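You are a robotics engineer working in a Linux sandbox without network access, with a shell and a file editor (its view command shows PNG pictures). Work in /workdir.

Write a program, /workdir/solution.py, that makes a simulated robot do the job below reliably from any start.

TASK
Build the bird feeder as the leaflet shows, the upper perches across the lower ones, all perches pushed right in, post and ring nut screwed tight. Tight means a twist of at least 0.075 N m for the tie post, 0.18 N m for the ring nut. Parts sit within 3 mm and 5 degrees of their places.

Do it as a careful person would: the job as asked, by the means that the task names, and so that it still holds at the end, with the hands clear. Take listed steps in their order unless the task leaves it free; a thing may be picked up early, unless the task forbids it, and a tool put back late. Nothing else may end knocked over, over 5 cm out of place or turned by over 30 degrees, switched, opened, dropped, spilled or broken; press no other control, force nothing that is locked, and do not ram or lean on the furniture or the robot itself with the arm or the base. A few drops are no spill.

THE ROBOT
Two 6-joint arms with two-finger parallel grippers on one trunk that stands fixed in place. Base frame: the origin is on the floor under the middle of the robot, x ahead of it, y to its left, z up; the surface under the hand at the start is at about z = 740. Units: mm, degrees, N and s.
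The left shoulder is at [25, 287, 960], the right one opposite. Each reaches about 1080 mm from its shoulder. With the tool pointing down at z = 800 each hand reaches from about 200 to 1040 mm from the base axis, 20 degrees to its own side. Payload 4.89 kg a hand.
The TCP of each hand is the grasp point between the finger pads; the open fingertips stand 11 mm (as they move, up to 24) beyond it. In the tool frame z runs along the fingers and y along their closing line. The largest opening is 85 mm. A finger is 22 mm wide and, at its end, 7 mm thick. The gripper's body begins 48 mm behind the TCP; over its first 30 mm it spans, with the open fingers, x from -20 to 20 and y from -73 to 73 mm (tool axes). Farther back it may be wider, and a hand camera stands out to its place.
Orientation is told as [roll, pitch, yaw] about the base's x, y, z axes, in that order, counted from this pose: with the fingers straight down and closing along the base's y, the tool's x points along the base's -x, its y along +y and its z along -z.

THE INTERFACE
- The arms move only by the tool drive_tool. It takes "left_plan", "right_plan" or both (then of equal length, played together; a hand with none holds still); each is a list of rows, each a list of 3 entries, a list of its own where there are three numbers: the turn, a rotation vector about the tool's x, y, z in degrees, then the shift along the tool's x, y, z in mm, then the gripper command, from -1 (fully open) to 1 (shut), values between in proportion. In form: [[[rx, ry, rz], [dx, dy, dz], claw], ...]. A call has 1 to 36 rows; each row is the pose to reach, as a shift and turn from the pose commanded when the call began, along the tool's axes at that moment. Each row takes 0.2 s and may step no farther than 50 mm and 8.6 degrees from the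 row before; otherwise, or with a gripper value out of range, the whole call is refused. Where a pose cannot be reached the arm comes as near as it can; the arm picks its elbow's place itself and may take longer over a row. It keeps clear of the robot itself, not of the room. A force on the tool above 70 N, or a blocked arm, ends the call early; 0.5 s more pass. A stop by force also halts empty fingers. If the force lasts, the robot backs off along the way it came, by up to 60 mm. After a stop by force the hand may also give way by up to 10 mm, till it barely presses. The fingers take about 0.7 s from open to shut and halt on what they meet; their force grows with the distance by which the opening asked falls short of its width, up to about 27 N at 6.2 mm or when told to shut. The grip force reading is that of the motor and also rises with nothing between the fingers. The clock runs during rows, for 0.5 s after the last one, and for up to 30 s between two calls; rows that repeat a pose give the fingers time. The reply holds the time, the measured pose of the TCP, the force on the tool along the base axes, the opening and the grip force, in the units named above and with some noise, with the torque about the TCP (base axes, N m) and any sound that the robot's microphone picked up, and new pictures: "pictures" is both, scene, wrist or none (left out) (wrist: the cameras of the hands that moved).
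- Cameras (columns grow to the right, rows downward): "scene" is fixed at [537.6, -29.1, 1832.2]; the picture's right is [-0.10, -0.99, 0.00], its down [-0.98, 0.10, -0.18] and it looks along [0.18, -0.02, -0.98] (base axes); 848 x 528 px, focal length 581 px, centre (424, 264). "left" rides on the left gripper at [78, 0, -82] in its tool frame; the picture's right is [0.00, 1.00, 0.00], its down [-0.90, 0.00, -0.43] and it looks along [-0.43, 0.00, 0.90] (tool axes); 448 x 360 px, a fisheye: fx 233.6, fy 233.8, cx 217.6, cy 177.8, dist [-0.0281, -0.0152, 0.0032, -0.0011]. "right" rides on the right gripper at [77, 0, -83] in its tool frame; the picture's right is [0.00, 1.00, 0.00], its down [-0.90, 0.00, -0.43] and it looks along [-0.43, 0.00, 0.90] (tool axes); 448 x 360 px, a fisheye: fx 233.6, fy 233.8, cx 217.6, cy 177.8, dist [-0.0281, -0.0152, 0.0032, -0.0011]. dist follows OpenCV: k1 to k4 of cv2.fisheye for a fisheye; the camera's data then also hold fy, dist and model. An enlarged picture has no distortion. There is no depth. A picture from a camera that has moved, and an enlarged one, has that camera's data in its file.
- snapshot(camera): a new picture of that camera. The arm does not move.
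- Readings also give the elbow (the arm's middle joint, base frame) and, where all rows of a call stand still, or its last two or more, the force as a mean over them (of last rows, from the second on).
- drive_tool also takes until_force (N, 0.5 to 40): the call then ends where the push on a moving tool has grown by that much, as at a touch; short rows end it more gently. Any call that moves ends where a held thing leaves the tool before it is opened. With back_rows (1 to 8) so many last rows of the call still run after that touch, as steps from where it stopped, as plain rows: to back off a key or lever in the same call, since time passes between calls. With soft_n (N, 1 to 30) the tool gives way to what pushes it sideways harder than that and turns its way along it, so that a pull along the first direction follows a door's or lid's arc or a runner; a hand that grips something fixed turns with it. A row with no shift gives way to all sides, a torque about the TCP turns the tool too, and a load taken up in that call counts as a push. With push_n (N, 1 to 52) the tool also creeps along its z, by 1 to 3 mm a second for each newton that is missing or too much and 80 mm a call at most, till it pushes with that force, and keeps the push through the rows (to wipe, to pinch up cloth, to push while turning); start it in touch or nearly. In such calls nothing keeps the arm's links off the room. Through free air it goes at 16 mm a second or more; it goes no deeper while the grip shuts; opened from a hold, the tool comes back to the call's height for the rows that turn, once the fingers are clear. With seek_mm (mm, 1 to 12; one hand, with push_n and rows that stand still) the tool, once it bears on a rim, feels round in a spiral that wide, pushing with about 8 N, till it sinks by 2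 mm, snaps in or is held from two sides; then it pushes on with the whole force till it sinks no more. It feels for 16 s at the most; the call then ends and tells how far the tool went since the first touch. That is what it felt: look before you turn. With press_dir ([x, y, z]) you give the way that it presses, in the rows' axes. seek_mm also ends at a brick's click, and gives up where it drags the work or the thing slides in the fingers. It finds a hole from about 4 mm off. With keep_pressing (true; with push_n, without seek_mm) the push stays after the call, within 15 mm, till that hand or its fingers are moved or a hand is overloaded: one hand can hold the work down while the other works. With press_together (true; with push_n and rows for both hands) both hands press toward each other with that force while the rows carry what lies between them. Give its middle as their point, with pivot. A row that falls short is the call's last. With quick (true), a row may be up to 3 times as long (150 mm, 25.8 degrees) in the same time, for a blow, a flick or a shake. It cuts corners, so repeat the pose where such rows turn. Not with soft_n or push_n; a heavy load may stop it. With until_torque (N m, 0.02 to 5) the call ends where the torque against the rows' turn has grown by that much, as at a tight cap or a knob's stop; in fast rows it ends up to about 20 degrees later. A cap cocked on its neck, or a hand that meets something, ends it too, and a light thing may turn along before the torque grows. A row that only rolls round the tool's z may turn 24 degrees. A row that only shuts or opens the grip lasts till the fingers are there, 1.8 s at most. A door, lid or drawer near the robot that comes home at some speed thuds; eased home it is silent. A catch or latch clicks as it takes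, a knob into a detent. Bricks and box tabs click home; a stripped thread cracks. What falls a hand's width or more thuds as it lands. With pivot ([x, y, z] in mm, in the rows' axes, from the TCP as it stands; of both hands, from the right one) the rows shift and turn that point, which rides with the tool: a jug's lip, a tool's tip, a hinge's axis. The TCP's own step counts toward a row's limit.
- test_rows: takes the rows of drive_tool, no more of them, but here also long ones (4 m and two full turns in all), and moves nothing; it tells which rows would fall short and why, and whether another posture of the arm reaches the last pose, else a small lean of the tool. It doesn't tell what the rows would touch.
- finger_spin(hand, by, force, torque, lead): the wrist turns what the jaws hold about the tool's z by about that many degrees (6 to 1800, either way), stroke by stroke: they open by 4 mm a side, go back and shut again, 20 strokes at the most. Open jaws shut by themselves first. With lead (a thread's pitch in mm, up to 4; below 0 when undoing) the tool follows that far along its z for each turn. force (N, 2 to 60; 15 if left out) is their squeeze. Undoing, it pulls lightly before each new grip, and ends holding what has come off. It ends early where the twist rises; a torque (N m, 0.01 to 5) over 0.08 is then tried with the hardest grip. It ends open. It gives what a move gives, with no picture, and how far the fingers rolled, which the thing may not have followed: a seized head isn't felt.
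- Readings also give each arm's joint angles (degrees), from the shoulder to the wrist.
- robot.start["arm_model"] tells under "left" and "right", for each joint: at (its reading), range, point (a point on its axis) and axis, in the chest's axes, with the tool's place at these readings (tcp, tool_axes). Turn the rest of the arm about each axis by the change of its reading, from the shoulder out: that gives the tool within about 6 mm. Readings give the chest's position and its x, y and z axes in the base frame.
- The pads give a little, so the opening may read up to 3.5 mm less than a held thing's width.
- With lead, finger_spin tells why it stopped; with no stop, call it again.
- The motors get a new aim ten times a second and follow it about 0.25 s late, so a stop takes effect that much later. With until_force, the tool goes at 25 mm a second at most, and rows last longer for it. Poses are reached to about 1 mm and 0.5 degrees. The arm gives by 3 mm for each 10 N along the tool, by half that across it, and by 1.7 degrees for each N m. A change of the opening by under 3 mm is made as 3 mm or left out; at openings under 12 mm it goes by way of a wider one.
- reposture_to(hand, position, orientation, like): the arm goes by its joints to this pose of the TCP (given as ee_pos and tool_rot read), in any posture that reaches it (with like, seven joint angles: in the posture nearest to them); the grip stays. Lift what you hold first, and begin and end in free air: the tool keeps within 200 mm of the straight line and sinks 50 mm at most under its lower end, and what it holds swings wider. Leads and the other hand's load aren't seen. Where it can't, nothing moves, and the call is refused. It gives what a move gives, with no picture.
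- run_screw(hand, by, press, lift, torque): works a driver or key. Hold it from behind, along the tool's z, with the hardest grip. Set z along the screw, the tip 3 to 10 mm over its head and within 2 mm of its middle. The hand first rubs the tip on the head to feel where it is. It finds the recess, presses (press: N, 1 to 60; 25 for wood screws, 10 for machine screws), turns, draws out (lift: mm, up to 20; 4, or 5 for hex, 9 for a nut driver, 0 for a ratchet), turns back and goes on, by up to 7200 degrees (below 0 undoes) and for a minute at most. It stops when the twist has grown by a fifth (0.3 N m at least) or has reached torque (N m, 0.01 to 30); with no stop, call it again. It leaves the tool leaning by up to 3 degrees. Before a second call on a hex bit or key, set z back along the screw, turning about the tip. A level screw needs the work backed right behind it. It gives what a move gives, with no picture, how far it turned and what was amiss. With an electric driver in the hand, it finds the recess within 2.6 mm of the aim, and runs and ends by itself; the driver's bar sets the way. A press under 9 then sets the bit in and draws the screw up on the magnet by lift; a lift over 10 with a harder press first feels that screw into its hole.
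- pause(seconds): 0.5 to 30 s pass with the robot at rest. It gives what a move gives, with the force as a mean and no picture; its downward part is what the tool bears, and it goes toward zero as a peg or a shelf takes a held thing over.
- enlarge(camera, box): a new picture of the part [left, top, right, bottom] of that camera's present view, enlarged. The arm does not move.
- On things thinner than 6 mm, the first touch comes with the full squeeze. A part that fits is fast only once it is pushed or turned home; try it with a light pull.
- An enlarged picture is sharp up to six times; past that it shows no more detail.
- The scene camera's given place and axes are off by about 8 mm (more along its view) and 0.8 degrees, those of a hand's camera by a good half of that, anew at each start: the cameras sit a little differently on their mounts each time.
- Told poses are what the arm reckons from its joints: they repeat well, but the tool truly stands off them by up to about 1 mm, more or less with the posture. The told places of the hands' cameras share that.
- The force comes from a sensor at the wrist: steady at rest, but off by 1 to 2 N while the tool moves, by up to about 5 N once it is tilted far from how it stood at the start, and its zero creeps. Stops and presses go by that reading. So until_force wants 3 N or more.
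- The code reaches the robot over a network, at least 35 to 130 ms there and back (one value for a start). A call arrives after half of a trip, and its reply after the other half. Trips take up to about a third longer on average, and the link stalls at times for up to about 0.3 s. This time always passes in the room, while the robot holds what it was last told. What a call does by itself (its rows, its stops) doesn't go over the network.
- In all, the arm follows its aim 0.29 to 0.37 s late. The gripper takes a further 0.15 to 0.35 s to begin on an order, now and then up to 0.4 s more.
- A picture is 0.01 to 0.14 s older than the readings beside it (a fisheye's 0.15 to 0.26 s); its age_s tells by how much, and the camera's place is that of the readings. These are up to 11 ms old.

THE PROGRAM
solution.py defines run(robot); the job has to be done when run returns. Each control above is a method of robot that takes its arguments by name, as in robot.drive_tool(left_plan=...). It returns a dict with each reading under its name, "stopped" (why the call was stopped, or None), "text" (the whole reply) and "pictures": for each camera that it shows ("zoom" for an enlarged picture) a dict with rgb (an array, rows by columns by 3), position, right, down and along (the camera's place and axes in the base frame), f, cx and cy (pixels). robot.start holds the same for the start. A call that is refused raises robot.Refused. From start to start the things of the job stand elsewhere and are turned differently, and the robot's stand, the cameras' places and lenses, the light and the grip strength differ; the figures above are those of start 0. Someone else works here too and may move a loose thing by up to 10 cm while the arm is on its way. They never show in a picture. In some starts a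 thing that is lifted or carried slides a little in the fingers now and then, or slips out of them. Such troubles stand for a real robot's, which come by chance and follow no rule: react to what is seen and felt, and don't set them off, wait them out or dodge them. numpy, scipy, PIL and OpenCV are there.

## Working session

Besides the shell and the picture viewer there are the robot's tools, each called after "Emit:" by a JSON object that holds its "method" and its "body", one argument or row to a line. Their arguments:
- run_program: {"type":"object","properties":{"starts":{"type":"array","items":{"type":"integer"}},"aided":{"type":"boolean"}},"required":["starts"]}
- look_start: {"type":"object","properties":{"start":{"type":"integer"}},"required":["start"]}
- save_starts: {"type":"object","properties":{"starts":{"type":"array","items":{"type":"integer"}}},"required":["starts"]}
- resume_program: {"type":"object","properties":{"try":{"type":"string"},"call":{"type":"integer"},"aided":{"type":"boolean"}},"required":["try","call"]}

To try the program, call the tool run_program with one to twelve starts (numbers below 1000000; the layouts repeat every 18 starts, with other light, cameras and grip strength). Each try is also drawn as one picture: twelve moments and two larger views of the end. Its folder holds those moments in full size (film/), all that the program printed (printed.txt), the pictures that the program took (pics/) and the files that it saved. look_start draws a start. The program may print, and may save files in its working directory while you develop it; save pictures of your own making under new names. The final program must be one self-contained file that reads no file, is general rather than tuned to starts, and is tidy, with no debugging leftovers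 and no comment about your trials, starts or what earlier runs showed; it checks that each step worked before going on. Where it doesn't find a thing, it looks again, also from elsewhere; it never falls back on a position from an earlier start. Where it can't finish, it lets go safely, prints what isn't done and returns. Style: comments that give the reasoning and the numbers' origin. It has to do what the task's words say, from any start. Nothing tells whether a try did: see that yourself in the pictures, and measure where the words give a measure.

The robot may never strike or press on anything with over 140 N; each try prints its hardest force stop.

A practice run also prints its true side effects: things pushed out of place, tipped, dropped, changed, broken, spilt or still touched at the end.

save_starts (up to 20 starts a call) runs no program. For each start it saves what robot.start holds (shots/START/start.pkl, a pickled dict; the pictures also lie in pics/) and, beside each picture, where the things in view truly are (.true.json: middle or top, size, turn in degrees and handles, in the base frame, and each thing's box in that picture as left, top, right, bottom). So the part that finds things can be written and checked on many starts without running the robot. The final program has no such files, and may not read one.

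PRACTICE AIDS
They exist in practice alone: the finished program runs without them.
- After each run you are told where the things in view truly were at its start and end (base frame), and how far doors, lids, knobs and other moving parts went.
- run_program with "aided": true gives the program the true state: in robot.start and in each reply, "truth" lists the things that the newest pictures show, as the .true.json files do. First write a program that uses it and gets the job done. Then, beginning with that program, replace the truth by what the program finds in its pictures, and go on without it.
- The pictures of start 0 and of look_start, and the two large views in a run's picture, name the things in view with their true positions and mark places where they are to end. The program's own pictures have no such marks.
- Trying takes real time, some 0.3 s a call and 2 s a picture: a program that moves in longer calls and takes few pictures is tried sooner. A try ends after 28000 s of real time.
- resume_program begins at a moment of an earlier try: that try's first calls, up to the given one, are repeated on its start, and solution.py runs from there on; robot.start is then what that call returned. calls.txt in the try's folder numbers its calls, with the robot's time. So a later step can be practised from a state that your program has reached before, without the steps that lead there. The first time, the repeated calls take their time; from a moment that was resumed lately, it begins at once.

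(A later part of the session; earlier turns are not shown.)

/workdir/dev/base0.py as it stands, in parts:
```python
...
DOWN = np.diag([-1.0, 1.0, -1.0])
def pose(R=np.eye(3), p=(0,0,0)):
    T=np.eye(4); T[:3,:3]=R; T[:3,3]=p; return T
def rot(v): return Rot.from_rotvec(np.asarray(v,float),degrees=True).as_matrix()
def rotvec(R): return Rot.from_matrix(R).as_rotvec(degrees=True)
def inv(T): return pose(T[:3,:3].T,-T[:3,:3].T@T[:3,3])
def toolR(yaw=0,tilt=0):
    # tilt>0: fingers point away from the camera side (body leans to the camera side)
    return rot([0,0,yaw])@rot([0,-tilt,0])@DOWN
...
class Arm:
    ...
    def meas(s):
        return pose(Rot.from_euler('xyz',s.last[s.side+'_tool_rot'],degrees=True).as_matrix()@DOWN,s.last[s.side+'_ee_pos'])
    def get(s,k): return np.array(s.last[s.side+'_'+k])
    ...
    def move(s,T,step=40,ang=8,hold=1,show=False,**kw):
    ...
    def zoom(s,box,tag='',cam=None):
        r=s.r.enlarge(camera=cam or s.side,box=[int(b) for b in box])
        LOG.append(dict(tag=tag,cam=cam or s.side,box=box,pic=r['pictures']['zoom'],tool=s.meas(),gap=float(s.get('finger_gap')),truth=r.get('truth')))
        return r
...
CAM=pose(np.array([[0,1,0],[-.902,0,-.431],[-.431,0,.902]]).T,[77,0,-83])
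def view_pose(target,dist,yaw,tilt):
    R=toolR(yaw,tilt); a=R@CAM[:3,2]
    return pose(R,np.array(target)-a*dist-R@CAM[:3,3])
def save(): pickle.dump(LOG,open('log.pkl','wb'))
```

Emit:
{"method": "run_program", "body": {
  "starts": [0],
  "aided": true
}}

```text
start 0: the program ran to its end; ended at 34 s after 27 calls; force stops 0; side effects: none; picture: runs/004_start0/film.png
truly, at the start (base frame, mm): seed dish middle [792.0, 3.0, 754.0], turned -99.0 degrees; port collar middle [874.0, 362.0, 781.0], turned 66.0 degrees; feeding port middle [783.0, 351.0, 763.0], turned 136.0 degrees; perch middle [661.0, -253.0, 762.0], turned -85.0 degrees; feeding port middle [680.0, 87.0, 754.0], turned 24.0 degrees; perch middle [703.0, -249.0, 762.0], turned -85.0 degrees; seed tube middle [772.0, 281.0, 769.0], turned 72.0 degrees; port collar middle [881.0, 211.0, 781.0], turned -30.0 degrees; feeding port middle [700.0, 375.0, 763.0], turned 79.0 degrees; perch middle [745.0, -245.0, 762.0], turned -85.0 degrees; feeding port middle [715.0, 118.0, 752.0], turned 38.0 degrees; perch middle [787.0, -241.0, 762.0], turned -85.0 degrees; seed tube middle [754.0, 194.0, 769.0], turned -92.0 degrees; feeder roof middle [940.0, -343.0, 765.0], turned 176.0 degrees; rain washer middle [766.0, -360.0, 753.0], turned -103.0 degrees; tie post middle [776.0, -402.0, 866.0], turned -85.0 degrees
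truly, at the end (base frame, mm): seed dish middle [792.0, 3.0, 754.0], turned -99.0 degrees; port collar middle [874.0, 362.0, 781.0], turned 66.0 degrees; feeding port middle [783.0, 351.0, 763.0], turned 136.0 degrees; perch middle [661.0, -253.0, 762.0], turned -85.0 degrees; feeding port middle [680.0, 87.0, 754.0], turned 24.0 degrees; perch middle [703.0, -249.0, 762.0], turned -85.0 degrees; seed tube middle [772.0, 281.0, 769.0], turned 72.0 degrees; port collar middle [881.0, 211.0, 781.0], turned -30.0 degrees; feeding port middle [700.0, 375.0, 763.0], turned 79.0 degrees; perch middle [745.0, -245.0, 762.0], turned -85.0 degrees; feeding port middle [715.0, 118.0, 752.0], turned 38.0 degrees; perch middle [787.0, -241.0, 762.0], turned -85.0 degrees; seed tube middle [754.0, 194.0, 769.0], turned -92.0 degrees; feeder roof middle [940.0, -343.0, 765.0], turned 176.0 degrees; rain washer middle [766.0, -360.0, 753.0], turned -103.0 degrees; tie post middle [776.0, -402.0, 866.0], turned -85.0 degrees
'along': array([ 0.43, -0.  , -0.9 ]), 'f': 197.0, 'cx': 217.5, 'cy': 85.3, 'age_s': 0.22} (448, 448, 3)
{'position': array([ 461.2,  155.1, 1174.6]), 'right': array([-0.,  1., -0.]), 'down': array([0.9 , 0.  , 0.43]), 'along': array([ 0.43, -0.  , -0.9 ]), 'f': 677.4, 'cx': 586.5, 'cy': -36.1, 'age_s': 0.226} (448, 448, 3)
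2.7654941082000732
2.9 left to [732.54 100.   876.15] err [ 0.16  0.8  -0.05] [0.02 0.2  0.18] F [ 2.2  0.1 -0.2] M [ 0.    0.28 -0.04] gap 85.1 0.2 
[13.2 55.5  0.  43.8 74.7 84.4 11.8]
5.2 left to [636.64 100.   863.39] err [-0.14  0.5   0.01] [-0.03  0.1   0.19] F [-1.9  0.9  0.5] M [-0.12 -0.22 -0.03] gap 85.1 0.2 
[ 19.8  28.1   0.  106.6 153.5  96.7  18.5]
8.1 left to [685.15 140.79 872.73] err [-0.45 -0.29 -0.23] [0.12 0.   0.1 ] F [ 0.1  1.  -0.7] M [-0.16  0.01  0.  ] gap 85.1 0.1 
[  9.7  31.1   0.   93.3 129.3  81.3 -60.1]
12.5 left to [678.3   62.41 872.73] err [ 0.    0.69 -0.13] [0.12 0.1  0.1 ] F [-1.6 -0.1  0.2] M [ 0.   -0.21 -0.04] gap 85.1 0.1 
[ 22.5  37.5   0.   81.3 120.2  99.8  82.3]
15.2 left to [721.7   62.41 872.73] err [ 0.1  -0.01 -0.53] [ 0.2 -0.1  0. ] F [-0.9 -0.1 -0.1] M [ 0.01 -0.12 -0.05] gap 85.1 0.0 
[ 20.3  46.3   0.   63.  101.7  96.5 140.7]
17.3 left to [727.9  133.25 872.73] err [ -3.7  -44.65  -0.43] [12.24  0.17 70.14] F [ 0.2 -0.6 -0.2] M [ 0.1   0.02 -0.04] gap 85.1 0.0 
[ 16.4  45.5   0.   63.8  99.6  90.8 175.3]
21.0 left to [823.88   3.   946.13] err [-32.58  28.3  -23.63] [  6.99  -2.69 -50.44] F [ 1.7  0.8 -0.8] M [-0.1   0.25 -0.01] gap 85.1 0.1 
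[15.7 72.9  0.   3.1 58.2 79.9 65.7]
23.9 left to [678.69   3.   912.4 ] err [0.01 0.3  0.1 ] [ 0.03 -0.1   0.09] F [-2.1  1.2 -0.4] M [-0.16 -0.28 -0.04] gap 85.1 0.1 
[ 26.5  33.7   0.   87.8 139.7  98.8  25. ]
26.8 left to [763.24  82.01 929.67] err [-0.54 -0.31 -0.17] [ 0.07  0.2  -0.2 ] F [-0.4  0.4 -0.6] M [-0.07 -0.04  0.02] gap 85.1 0.1 
[ 13.2  39.4   0.   69.9 114.6  81.8 -56.2]
31.2 left to [749.96 -69.82 929.67] err [-0.16  0.02 -0.57] [ 0.08 -0.   -0.1 ] F [-1.3 -0.1  0.2] M [ 0.01 -0.18 -0.04] gap 85.1 0.0 
[ 29.1  55.4   0.   39.5  95.2 100.   89.2]
32.9 left to [834.04 -69.82 929.67] err [-46.34   0.72  -0.87] [ 5.96  0.18 32.31] F [-1.5 -0.1 -0.5] M [ 0.02 -0.22 -0.05] gap 85.1 0.1 
[ 27.6  72.8   0.    4.1  73.   99.1 115.2]
34.1 left to [846.05  67.41 929.67] err [ -57.35 -127.81   -0.87] [ 23.43   0.68 132.83] F [-1.5 -0.3  0.3] M [ 0.03 -0.22 -0.06] gap 85.1 0.0 
[ 26.9  74.1   0.    1.2  70.4  98.6 122.5]
41.46515679359436
```

```bash
cd /workdir; head -5 runs/004_start0/printed.txt; cat > dev/mont.py <<'EOF'
import sys,cv2,numpy as np,glob
def mont(ims,cols,out,w=None,labels=None):
    if w: ims=[cv2.resize(i,(w,int(i.shape[0]*w/i.shape[1])),interpolation=cv2.INTER_AREA if w<i.shape[1] else cv2.INTER_CUBIC) for i in ims]
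    H=max(i.shape[0] for i in ims);W=max(i.shape[1] for i in ims)
    rows=(len(ims)+cols-1)//cols
    M=np.zeros((rows*H,cols*W,3),np.uint8)
    for k,i in enumerate(ims):
        i=i.copy()
        if labels: cv2.putText(i,str(labels[k]),(4,16),0,.5,(0,0,255),1,cv2.LINE_AA)
        M[k//cols*H:k//cols*H+i.shape[0],k%cols*W:k%cols*W+i.shape[1]]=i
    cv2.imwrite(out,M)
if __name__=='__main__':
    cols=int(sys.argv[1]); w=int(sys.argv[2]); fs=sys.argv[3:]
    mont([cv2.imread(f) for f in fs],cols,'/workdir/pics/m.png',w or None,[f.split('/')[-1][:-4] for f in fs])
EOF
python3 dev/mont.py 4 0 $(ls runs/004_start0/pics/*zoom.png | head -12)
```

```text
/workdir/runs/004_start0 2
{'position': array([ 461.2,  155.1, 1174.6]), 'right': array([-0.,  1., -0.]), 'down': array([0.9 , 0.  , 0.43]), 'along': array([ 0.43, -0.  , -0.9 ]), 'f': 104.5, 'cx': 223.8, 'cy': 223.8, 'age_s': 0.233} (448, 448, 3)
{'position': array([ 461.2,  155.1, 1174.5]), 'right': array([-0.,  1., -0.]), 'down': array([0.9 , 0.  , 0.43]), 'along': array([ 0.43, -0.  , -0.9 ]), 'f': 197.0, 'cx': 217.5, 'cy': 85.3, 'age_s': 0.22} (448, 448, 3)
{'position': array([ 461.2,  155.1, 1174.6]), 'right': array([-0.,  1., -0.]), 'down': array([0.9 , 0.  , 0.43]), 'along': array([ 0.43, -0.  , -0.9 ]), 'f': 677.4, 'cx': 586.5, 'cy': -36.1, 'age_s': 0.226} (448, 448, 3)
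2.7654941082000732
```

View /workdir/pics/m.png

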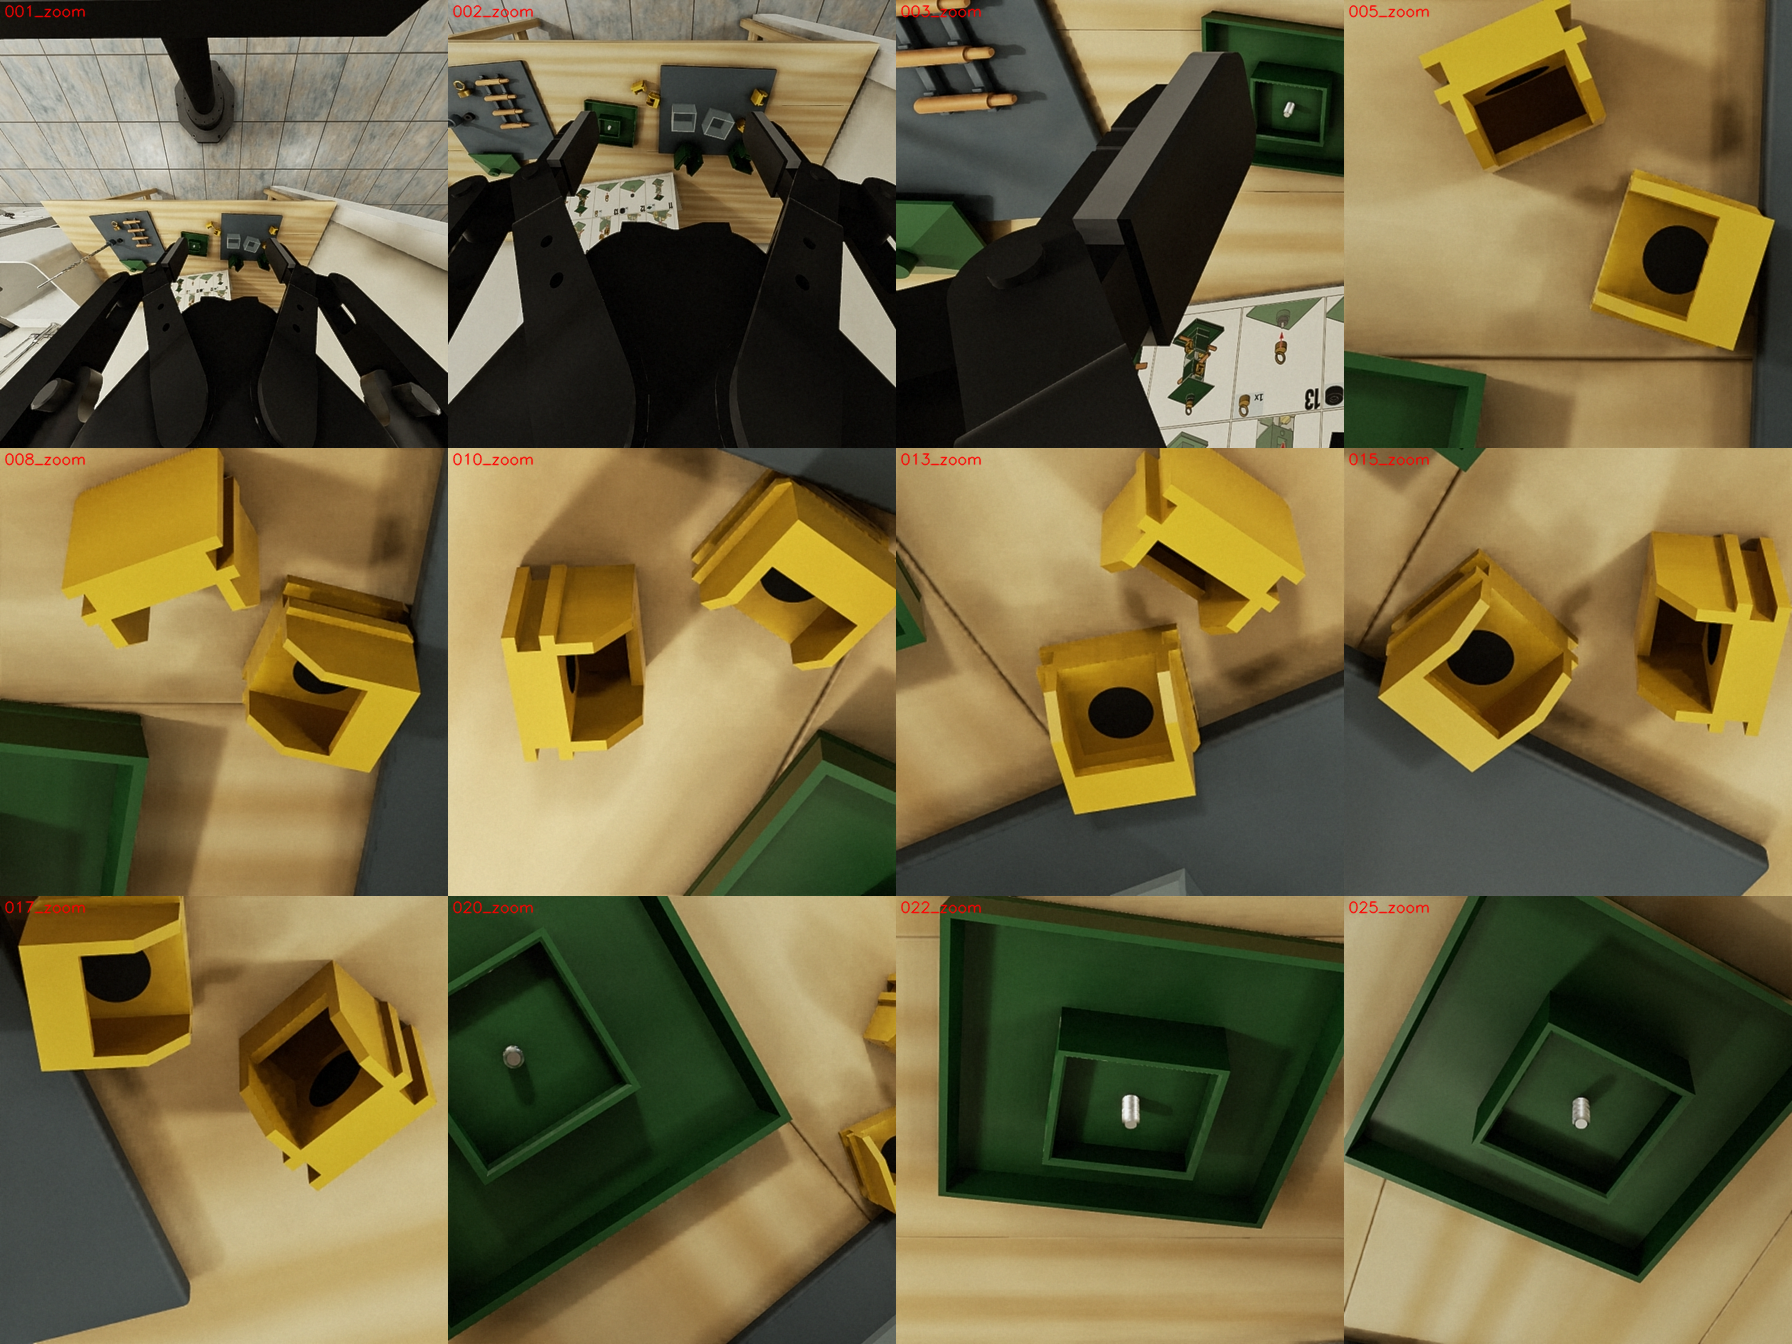

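```bash
cd /workdir; python3 - <<'EOF'
import pickle,numpy as np
from scipy.spatial.transform import Rotation as Ro
np.set_printoptions(precision=3,suppress=True,linewidth=200)
# bring the arm model to zero joint readings
for s in [0,5,12]:
  d=pickle.load(open(f'shots/{s}/start.pkl','rb'))
  for h in ['left','right']:
    m=d['arm_model'][h]
    idx=[0,1,3,4,5,6]
    T=np.eye(4); out=[]
    for i in idx:
        a=np.array(m['axis'][i]);p=np.array(m['point'][i])
        out.append((T[:3,:3]@a,T[:3,:3]@p+T[:3,3]))
        R=Ro.from_rotvec(a/np.linalg.norm(a)*-m['at'][i],degrees=True).as_matrix()
        E=np.eye(4);E[:3,:3]=R;E[:3,3]=p-R@p
        T=T@E
    print(s,h)
    if s==0:
        for a,p in out: print('  ',a,p)
    print('  tcp',T[:3,:3]@m['tcp']+T[:3,3],(T[:3,:3]@np.array(m['tool_axes']).T).T.ravel(), np.array(m['tcp'])+[0,0,960]-d[h+'_ee_pos'])
EOF
```

```text
0 left
   [ 0.  0. -1.] [ 60. 420.   0.]
   [-0.  1.  0.] [ 59.998 281.963   0.   ]
   [-0.  1. -0.] [ 60.029 412.948 424.968]
   [ 0. -1.  0.] [ 60.046 413.044 816.996]
   [ 1.  0. -0.] [ 60.056 285.97  816.996]
   [-0.  1.  0.] [160.035 185.968 816.939]
  tcp [160.042  43.968 816.985] [-1. -0.  0. -0.  0. -1.  0. -1. -0.] [ 0.   0.2 -0.1]
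0 right
   [0. 0. 1.] [  60. -420.    0.]
   [-0.  1.  0.] [  60.003 -281.974    0.   ]
   [-0.  1.  0.] [  60.05  -413.019  424.97 ]
   [ 0. -1. -0.] [  59.999 -413.009  816.936]
   [-1. -0. -0.] [  59.951 -286.071  816.936]
   [-0.  1. -0.] [ 160.011 -186.061  816.972]
  tcp [159.999 -43.961 817.032] [-1. -0. -0. -0.  0.  1. -0.  1. -0.] [ 0.2  0.1 -0.1]
5 left
  tcp [160.097  43.976 816.929] [-1. -0.  0. -0.  0. -1.  0. -1. -0.] [-0.1 -0.1  0. ]
5 right
  tcp [159.902 -43.989 817.019] [-1. -0.  0.  0.  0.  1. -0.  1. -0.] [-0.3 -0.1  0.1]
12 left
  tcp [159.965  43.97  816.938] [-1.  0.  0. -0.  0. -1. -0. -1. -0.] [ 0.  -0.1 -0.1]
12 right
  tcp [160.166 -43.99  816.933] [-1.  0. -0. -0. -0.  1.  0.  1.  0.] [ 0.1  0.1 -0.1]
```

```bash
cd /workdir; cat >> dev/base0.py <<'EOF'
ZERO=np.array([[-1.,0,0],[0,0,-1],[0,-1,0]]).T
MIR=np.diag([1.,-1,1,1])
def ik(side,T):
    if side=='right': T=MIR@T@MIR
    W=T[:3,3]-242*T[:3,2]-[60,420,960]
    r=np.hypot(*W[:2]); psi=np.arctan2(W[1],W[0])+np.arcsin(134/r)
    A=rot([0,0,-np.degrees(psi)])
    th,q5,q6=Rot.from_matrix(A@T[:3,:3]@ZERO.T).as_euler('YXY')
    W=A@W; u,v=W[0]-100*np.cos(th),W[2]+100*np.sin(th)
    c=(u*u+v*v-425**2-392**2)/(2*425*392)
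    if c>np.cos(np.radians(12)): return None
    q3=np.arccos(c); q2=np.arctan2(u,v)-np.arctan2(392*np.sin(q3),425+392*np.cos(q3))
    q=np.degrees([-psi,q2,q3,(q2+q3-th+1.3)%(2*np.pi)-1.3,q5,q6])
    if abs(q[5])>170 or not 20<q[4]<160: return None
    return q
def fk(side,q):
    q1,q2,q3,q4,q5,q6=q
    A=rot([0,0,-q1]); p=np.array([60,420,960.])+A@([0,-134,0]+rot([0,q2,0])@[0,0,425]+rot([0,q2+q3,0])@[0,0,392]+rot([0,q2+q3-q4,0])@[100,0,0])
    R=A@rot([0,q2+q3-q4,0])@rot([q5,0,0])@rot([0,q6,0])@ZERO
    T=pose(R,p+242*R[:,2])
    return MIR@T@MIR if side=='right' else T
def jmove(s,T):
    q0=ik(s.side,s.cmd); q1=ik(s.side,T)
    if q0 is None: q0=s.get('joint angles')[[0,1,3,4,5,6]]
    if q1 is None: print('unreachable',T[:3,3]); return False
    n=1
    while True:
        P=[s.cmd]+[fk(s.side,q0+(q1-q0)*k/n) for k in range(1,n)]+[T]
        if all(np.linalg.norm(b[:3,3]-a[:3,3])<48 and np.linalg.norm(rotvec(a[:3,:3].T@b[:3,:3]))<8.3 for a,b in zip(P,P[1:])): break
        n+=1
    P=P[1:]+[T]
    while P:
        c,P=P[:36],P[36:]
        rows=[[list(map(float,rotvec((inv(s.cmd)@X)[:3,:3]))),list(map(float,(inv(s.cmd)@X)[:3,3])),float(s.grip)] for X in c]
        s.last=s.r.drive_tool(**{s.side+'_plan':rows}); s.cmd=c[-1].copy()
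        if s.last['stopped']: print(s.last['stopped']); s.cmd=s.meas(); return False
    print(f"{s.last['time_s']:.1f}",s.side,'jto',T[:3,3],'err',s.meas()[:3,3]-T[:3,3],rotvec((inv(T)@s.meas())[:3,:3]),s.get('joint angles')[[0,1,3,4,5,6]]-q1)
    return True
Arm.jmove=jmove
def boxfor(T,tgt,half):
    c=inv(T@CAM)@np.r_[tgt,1]
    xs=np.array([[c[0]+a*half,c[1]+b*half] for a,b in[(-1,0),(1,0),(0,-1),(0,1)]])/c[2]
    r=np.linalg.norm(xs,axis=1); t=np.arctan(r); td=t*(1-.0281*t**2-.0152*t**4)
    px=xs*(td/r)[:,None]*233.6+[217.6,177.8]
    return [px[0,0],px[2,1],px[1,0],px[3,1]]
def survey(A,tgt,dist,half,views,tag):
    for yaw,tilt in views:
        T=view_pose(tgt,dist,yaw,tilt)
        if ik(A.side,T) is None: print('skip',tag,yaw,tilt); continue
        if A.jmove(T): A.zoom(boxfor(T,tgt,half),tag)
EOF
cat > dev/e2.py <<'EOF'
def run(robot):
    L=Arm(robot,'left'); R=Arm(robot,'right')
    V=[(-90,25),(-60,0),(0,-20),(0,25),(60,0),(90,25),(140,0)]
    for A in (L,R):
        A.zoom([70,190,170,300],'finger'); A.zoom([265,190,365,300],'finger')
    survey(L,[792,3,754],300,100,[(-90,10),(-45,20),(0,0),(0,25),(45,20),(90,10)],'dish')
    survey(L,[792,3,758],230,45,[(-90,10),(0,0),(0,25),(45,20)],'dish')
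    survey(L,[754,194,769],250,55,V,'tube')
    survey(L,[881,211,781],250,60,V+[(-30,35),(-120,25)],'collar')
    survey(L,[700,375,763],190,30,V+[(79,30),(-101,30),(-11,35)],'port')
    L.move(pose(DOWN,[600,300,1000]))
    R.move(pose(DOWN,[620,-250,1050]))
    survey(R,[792,3,754],300,100,[(-90,10),(-45,20),(0,0),(0,25),(45,20),(90,10)],'dish')
    survey(R,[724,-247,760],330,110,[(-60,0),(0,-20),(0,25),(90,20)],'rack')
    survey(R,[661,-253,762],220,50,[(-60,0),(0,-20),(0,25),(90,25)],'perch')
    survey(R,[675,-335,760],200,32,[(-90,15),(-45,20),(0,-20),(0,25),(45,20),(90,15)],'nut')
    survey(R,[766,-360,753],220,32,[(0,25),(45,20),(70,15)],'washer')
    survey(R,[776,-402,765],220,32,[(0,30),(45,25)],'holder')
    R.move(pose(R.cmd[:3,:3],R.cmd[:3,3]+[-100,0,130]))
    survey(R,[776,-402,950],260,45,[(0,35),(45,35)],'posttop')
    survey(R,[776,-402,866],380,130,[(0,35),(45,35)],'post')
    R.move(pose(toolR(45,20),[720,-250,1000]))
    survey(R,[940,-343,765],320,95,[(60,20),(90,15)],'roof')
    save()
EOF
cat dev/base0.py dev/e2.py > solution.py
```

```text
(no output)
```

Emit:
{"method": "run_program", "body": {
  "starts": [0],
  "aided": true
}}

```text
start 0: the program ran to its end; ended at 190 s after 130 calls; force stops 0; side effects: none; picture: runs/005_start0/film.png
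truly, at the start (base frame, mm): seed dish middle [792.0, 3.0, 754.0], turned -99.0 degrees; port collar middle [874.0, 362.0, 781.0], turned 66.0 degrees; feeding port middle [783.0, 351.0, 763.0], turned 136.0 degrees; perch middle [661.0, -253.0, 762.0], turned -85.0 degrees; feeding port middle [680.0, 87.0, 754.0], turned 24.0 degrees; perch middle [703.0, -249.0, 762.0], turned -85.0 degrees; seed tube middle [772.0, 281.0, 769.0], turned 72.0 degrees; port collar middle [881.0, 211.0, 781.0], turned -30.0 degrees; feeding port middle [700.0, 375.0, 763.0], turned 79.0 degrees; perch middle [745.0, -245.0, 762.0], turned -85.0 degrees; feeding port middle [715.0, 118.0, 752.0], turned 38.0 degrees; perch middle [787.0, -241.0, 762.0], turned -85.0 degrees; seed tube middle [754.0, 194.0, 769.0], turned -92.0 degrees; feeder roof middle [940.0, -343.0, 765.0], turned 176.0 degrees; rain washer middle [766.0, -360.0, 753.0], turned -103.0 degrees; tie post middle [776.0, -402.0, 866.0], turned -85.0 degrees
truly, at the end (base frame, mm): seed dish middle [792.0, 3.0, 754.0], turned -99.0 degrees; port collar middle [874.0, 362.0, 781.0], turned 66.0 degrees; feeding port middle [783.0, 351.0, 763.0], turned 136.0 degrees; perch middle [621.0, -368.0, 762.0], turned -82.0 degrees; feeding port middle [680.0, 87.0, 754.0], turned 24.0 degrees; perch middle [663.0, -363.0, 762.0], turned -82.0 degrees; seed tube middle [772.0, 281.0, 769.0], turned 72.0 degrees; port collar middle [881.0, 211.0, 781.0], turned -30.0 degrees; feeding port middle [700.0, 375.0, 763.0], turned 79.0 degrees; perch middle [705.0, -357.0, 762.0], turned -81.0 degrees; feeding port middle [715.0, 118.0, 752.0], turned 38.0 degrees; perch middle [747.0, -351.0, 762.0], turned -81.0 degrees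; seed tube middle [754.0, 194.0, 769.0], turned -92.0 degrees; feeder roof middle [940.0, -342.0, 758.0], turned -171.0 degrees; rain washer middle [732.0, -470.0, 753.0], turned -99.0 degrees; tie post middle [760.0, -523.0, 865.0], turned -85.0 degrees
36] [-0.1  -0.09 -0.11 -0.43 -0.32 -0.4 ]
140.7 right jto [ 661.   -317.94  859.09] err [ 0.4   0.54 -0.09] [ 0.36 -0.   -0.09] [ 0.   -0.09  0.31  0.66 -0.07  0.09]
146.4 right jto [ 675.  -300.9  851.7] err [ 0.1  0.3 -0.6] [ 0.15 -0.1  -0.19] [ 0.1   0.15 -0.12 -0.19  0.15 -0.06]
148.6 right jto [ 645.33 -305.33  848.38] err [-0.03  0.23 -0.18] [ 0.2  0.  -0. ] [ 0.08  0.07 -0.12 -0.32  0.19  0.05]
151.3 right jto [ 699.67 -335.    854.67] err [-0.07  0.7  -0.07] [ 0.03  0.   -0.09] [ 0.    0.02 -0.06 -0.09 -0.03 -0.03]
153.6 right jto [ 625.5  -335.    844.39] err [ 0.3   0.7  -0.39] [ 0.06  0.2  -0.09] [ 0.13  0.05 -0.16 -0.28  0.19  0.06]
155.9 right jto [ 645.33 -364.67  848.38] err [ 0.27  0.17 -0.18] [ 0.03 -0.1  -0.19] [-0.02 -0.01  0.04  0.15 -0.06 -0.08]
158.2 right jto [ 675.  -369.1  851.7] err [ 0.3  0.8 -0.1] [ 0.33 -0.3   0.1 ] [-0.02 -0.03  0.21  0.4  -0.33  0.14]
161.8 right jto [ 701.06 -360.    850.09] err [ 0.64  0.7  -0.49] [0.04 0.1  0.09] [ 0.16  0.11 -0.22 -0.2   0.15  0.22]
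164.0 right jto [ 726.24 -399.76  855.38] err [0.16 0.56 0.12] [ 0.17  0.1  -0.09] [0.12 0.03 0.03 0.15 0.16 0.09]
165.9 right jto [ 749.89 -404.25  859.89] err [0.41 0.15 0.01] [ 0.35 -0.1   0.19] [ 0.03 -0.03  0.21  0.5  -0.05  0.26]
168.8 right jto [ 702.85 -402.    856.06] err [0.65 0.8  0.04] [-0.25 -0.1  -0.26] [-0.01  0.   -0.06  0.07 -0.19 -0.19]
171.0 right jto [ 730.08 -447.92  862.09] err [ 0.22  0.42 -0.39] [ 0.02 -0.2  -0.18] [-0.01  0.04  0.07  0.3  -0.15 -0.08]
173.1 right to [ 630.08 -447.92  992.09] err [ 0.72  0.32 -0.69] [-0.04 -0.2  -0.09] F [-0.1 -1.  -1. ] M [ 0.13 -0.05  0.  ] gap 85.1 0.1 
175.4 right jto [ 660.37 -402.   1054.01] err [ 0.53  0.4  -0.01] [-0.1 -0.  -0. ] [-0.07 -0.   -0.05 -0.07 -0.17 -0.03]
177.9 right jto [ 694.24 -483.76 1054.01] err [ 0.36  0.36 -0.01] [ 0.03 -0.1  -0.25] [ 0.05  0.06  0.06  0.17 -0.04 -0.14]
180.4 right jto [ 555.92 -402.   1029.01] err [ 0.38  0.   -0.11] [ 0.02 -0.2   0.16] [0.02 0.06 0.08 0.25 0.03 0.16]
182.9 right jto [ 620.38 -557.62 1029.01] err [ 0.32 -0.08 -0.41] [-0.06 -0.   -0.08] [-0.01  0.07 -0.04  0.03  0.04 -0.07]
185.7 right to [ 720. -250. 1000.] err [-0.3  0.6 -0.1] [-0.1 -0.2 -0. ] F [-0.1 -1.4 -1. ] M [ 0.16 -0.05  0.01] gap 85.1 0.0 
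187.9 right jto [ 876.21 -453.49  937.4 ] err [ 0.09  0.29 -0.6 ] [ 0.07 -0.   -0.09] [-0.    0.07 -0.01  0.09  0.01 -0.07]
189.8 right jto [ 940.   -455.07  947.87] err [ 0.3   0.67 -0.07] [-0.03  0.   -0.1 ] [ 0.04  0.2  -0.43 -0.25 -0.03 -0.05]
```

```bash
cd /workdir; cat > dev/showlog.py <<'EOF'
import sys,pickle,numpy as np
from mont import mont
L=pickle.load(open(sys.argv[1]+'/log.pkl','rb'))
tags=sys.argv[4:]
sel=[(i,l) for i,l in enumerate(L) if l['tag'] in tags or str(i) in tags or not tags]
mont([l['pic']['rgb'][:,:,::-1] for i,l in sel],int(sys.argv[2]),'/workdir/pics/m.png',int(sys.argv[3]) or None,[f"{i} {l['tag']}" for i,l in sel])
EOF
python3 dev/showlog.py runs/005_start0 4 0 collar tube; grep -c skip runs/005_start0/printed.txt; python3 -c "
import pickle
L=pickle.load(open('runs/005_start0/log.pkl','rb'))
for i,l in enumerate(L): print(i,l['tag'],[t['centre'] for t in l['truth'] if t['name']=='tie post'],len(l['truth']),end='; ')
"
```

```text
5
0 finger [[776.0, -402.0, 866.0]] 16; 1 finger [[776.0, -402.0, 866.0]] 16; 2 finger [[776.0, -402.0, 866.0]] 16; 3 finger [[776.0, -402.0, 866.0]] 16; 4 dish [[776.0, -402.0, 866.0]] 16; 5 dish [[776.0, -402.0, 866.0]] 16; 6 dish [[776.0, -402.0, 866.0]] 16; 7 dish [[776.0, -402.0, 866.0]] 16; 8 dish [[776.0, -402.0, 866.0]] 16; 9 dish [[776.0, -402.0, 866.0]] 16; 10 dish [[776.0, -402.0, 866.0]] 16; 11 dish [[776.0, -402.0, 866.0]] 16; 12 dish [[776.0, -402.0, 866.0]] 16; 13 tube [[776.0, -402.0, 866.0]] 16; 14 tube [[776.0, -402.0, 866.0]] 16; 15 tube [[776.0, -402.0, 866.0]] 16; 16 tube [[776.0, -402.0, 866.0]] 16; 17 tube [[776.0, -402.0, 866.0]] 16; 18 tube [[776.0, -402.0, 866.0]] 16; 19 tube [[776.0, -402.0, 866.0]] 16; 20 collar [[776.0, -402.0, 866.0]] 16; 21 collar [[776.0, -402.0, 866.0]] 16; 22 collar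 [[776.0, -402.0, 866.0]] 16; 23 collar [[776.0, -402.0, 866.0]] 16; 24 collar [[776.0, -402.0, 866.0]] 16; 25 collar [[776.0, -402.0, 866.0]] 16; 26 port [[776.0, -402.0, 866.0]] 16; 27 port [[776.0, -402.0, 866.0]] 16; 28 port [[776.0, -402.0, 866.0]] 16; 29 port [[776.0, -402.0, 866.0]] 16; 30 port [[776.0, -402.0, 866.0]] 16; 31 port [[776.0, -402.0, 866.0]] 16; 32 port [[776.0, -402.0, 866.0]] 16; 33 port [[776.0, -402.0, 866.0]] 16; 34 dish [[776.0, -402.0, 866.0]] 16; 35 dish [[776.0, -402.0, 866.0]] 16; 36 dish [[776.0, -402.0, 866.0]] 16; 37 dish [[776.0, -402.0, 866.0]] 16; 38 dish [[776.0, -402.0, 866.0]] 16; 39 rack [[776.0, -402.0, 866.0]] 16; 40 rack [[776.0, -402.0, 866.0]] 16; 41 rack [[776.0, -402.0, 866.0]] 16; 42 rack [[778.0, -405.0, 866.0]] 16; 43 perch [[596.0, -283.0, 863.0]] 16; 44 perch [[582.0, -327.0, 865.0]] 16; 45 perch [[567.0, -328.0, 865.0]] 16; 46 perch [[659.0, -404.0, 865.0]] 16; 47 nut [[660.0, -403.0, 865.0]] 16; 48 nut [[660.0, -403.0, 865.0]] 16; 49 nut [[660.0, -403.0, 865.0]] 16; 50 nut [[592.0, -411.0, 866.0]] 16; 51 nut [[598.0, -418.0, 865.0]] 16; 52 nut [[670.0, -441.0, 866.0]] 16; 53 washer [[670.0, -441.0, 866.0]] 16; 54 washer [[665.0, -454.0, 865.0]] 16; 55 washer [[716.0, -481.0, 866.0]] 16; 56 holder [[714.0, -485.0, 865.0]] 16; 57 holder [[761.0, -523.0, 866.0]] 16; 58 posttop [[760.0, -523.0, 865.0]] 16; 59 posttop [[760.0, -523.0, 865.0]] 16; 60 post [[760.0, -523.0, 865.0]] 16; 61 post [[760.0, -523.0, 865.0]] 16; 62 roof [[760.0, -523.0, 865.0]] 16; 63 roof [[760.0, -523.0, 865.0]] 16; 
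```

View /workdir/pics/m.png

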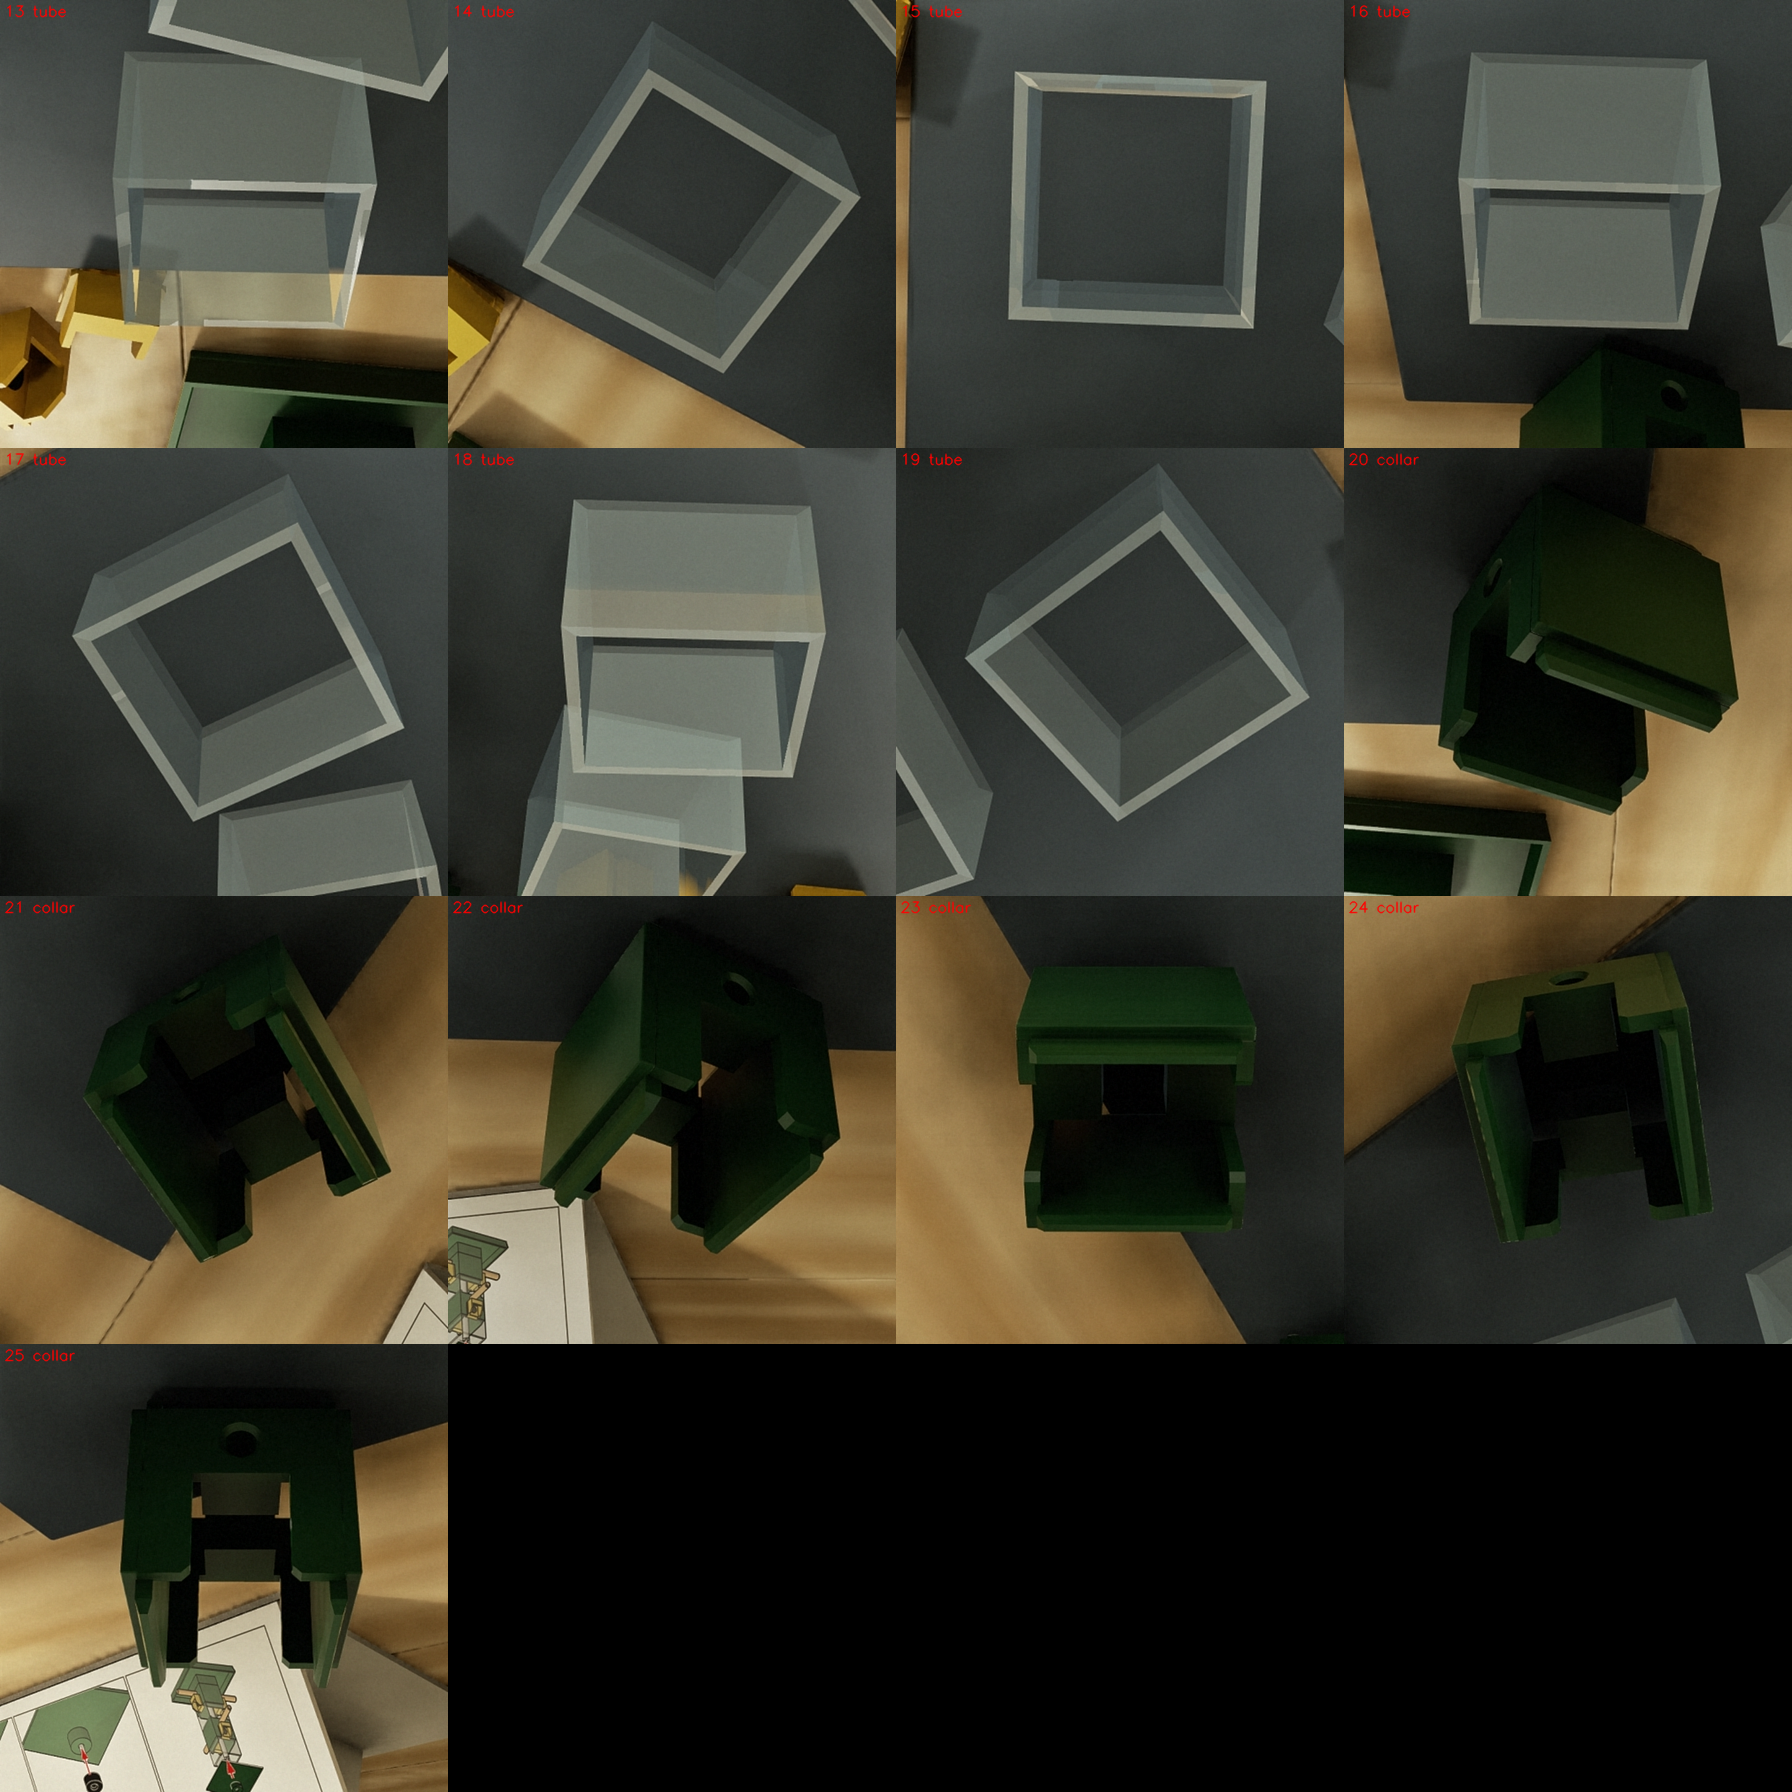

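```bash
cd /workdir; python3 dev/showlog.py runs/005_start0 4 0 port 10 11 12 39 40 41 62 63
```

```text
(no output)
```

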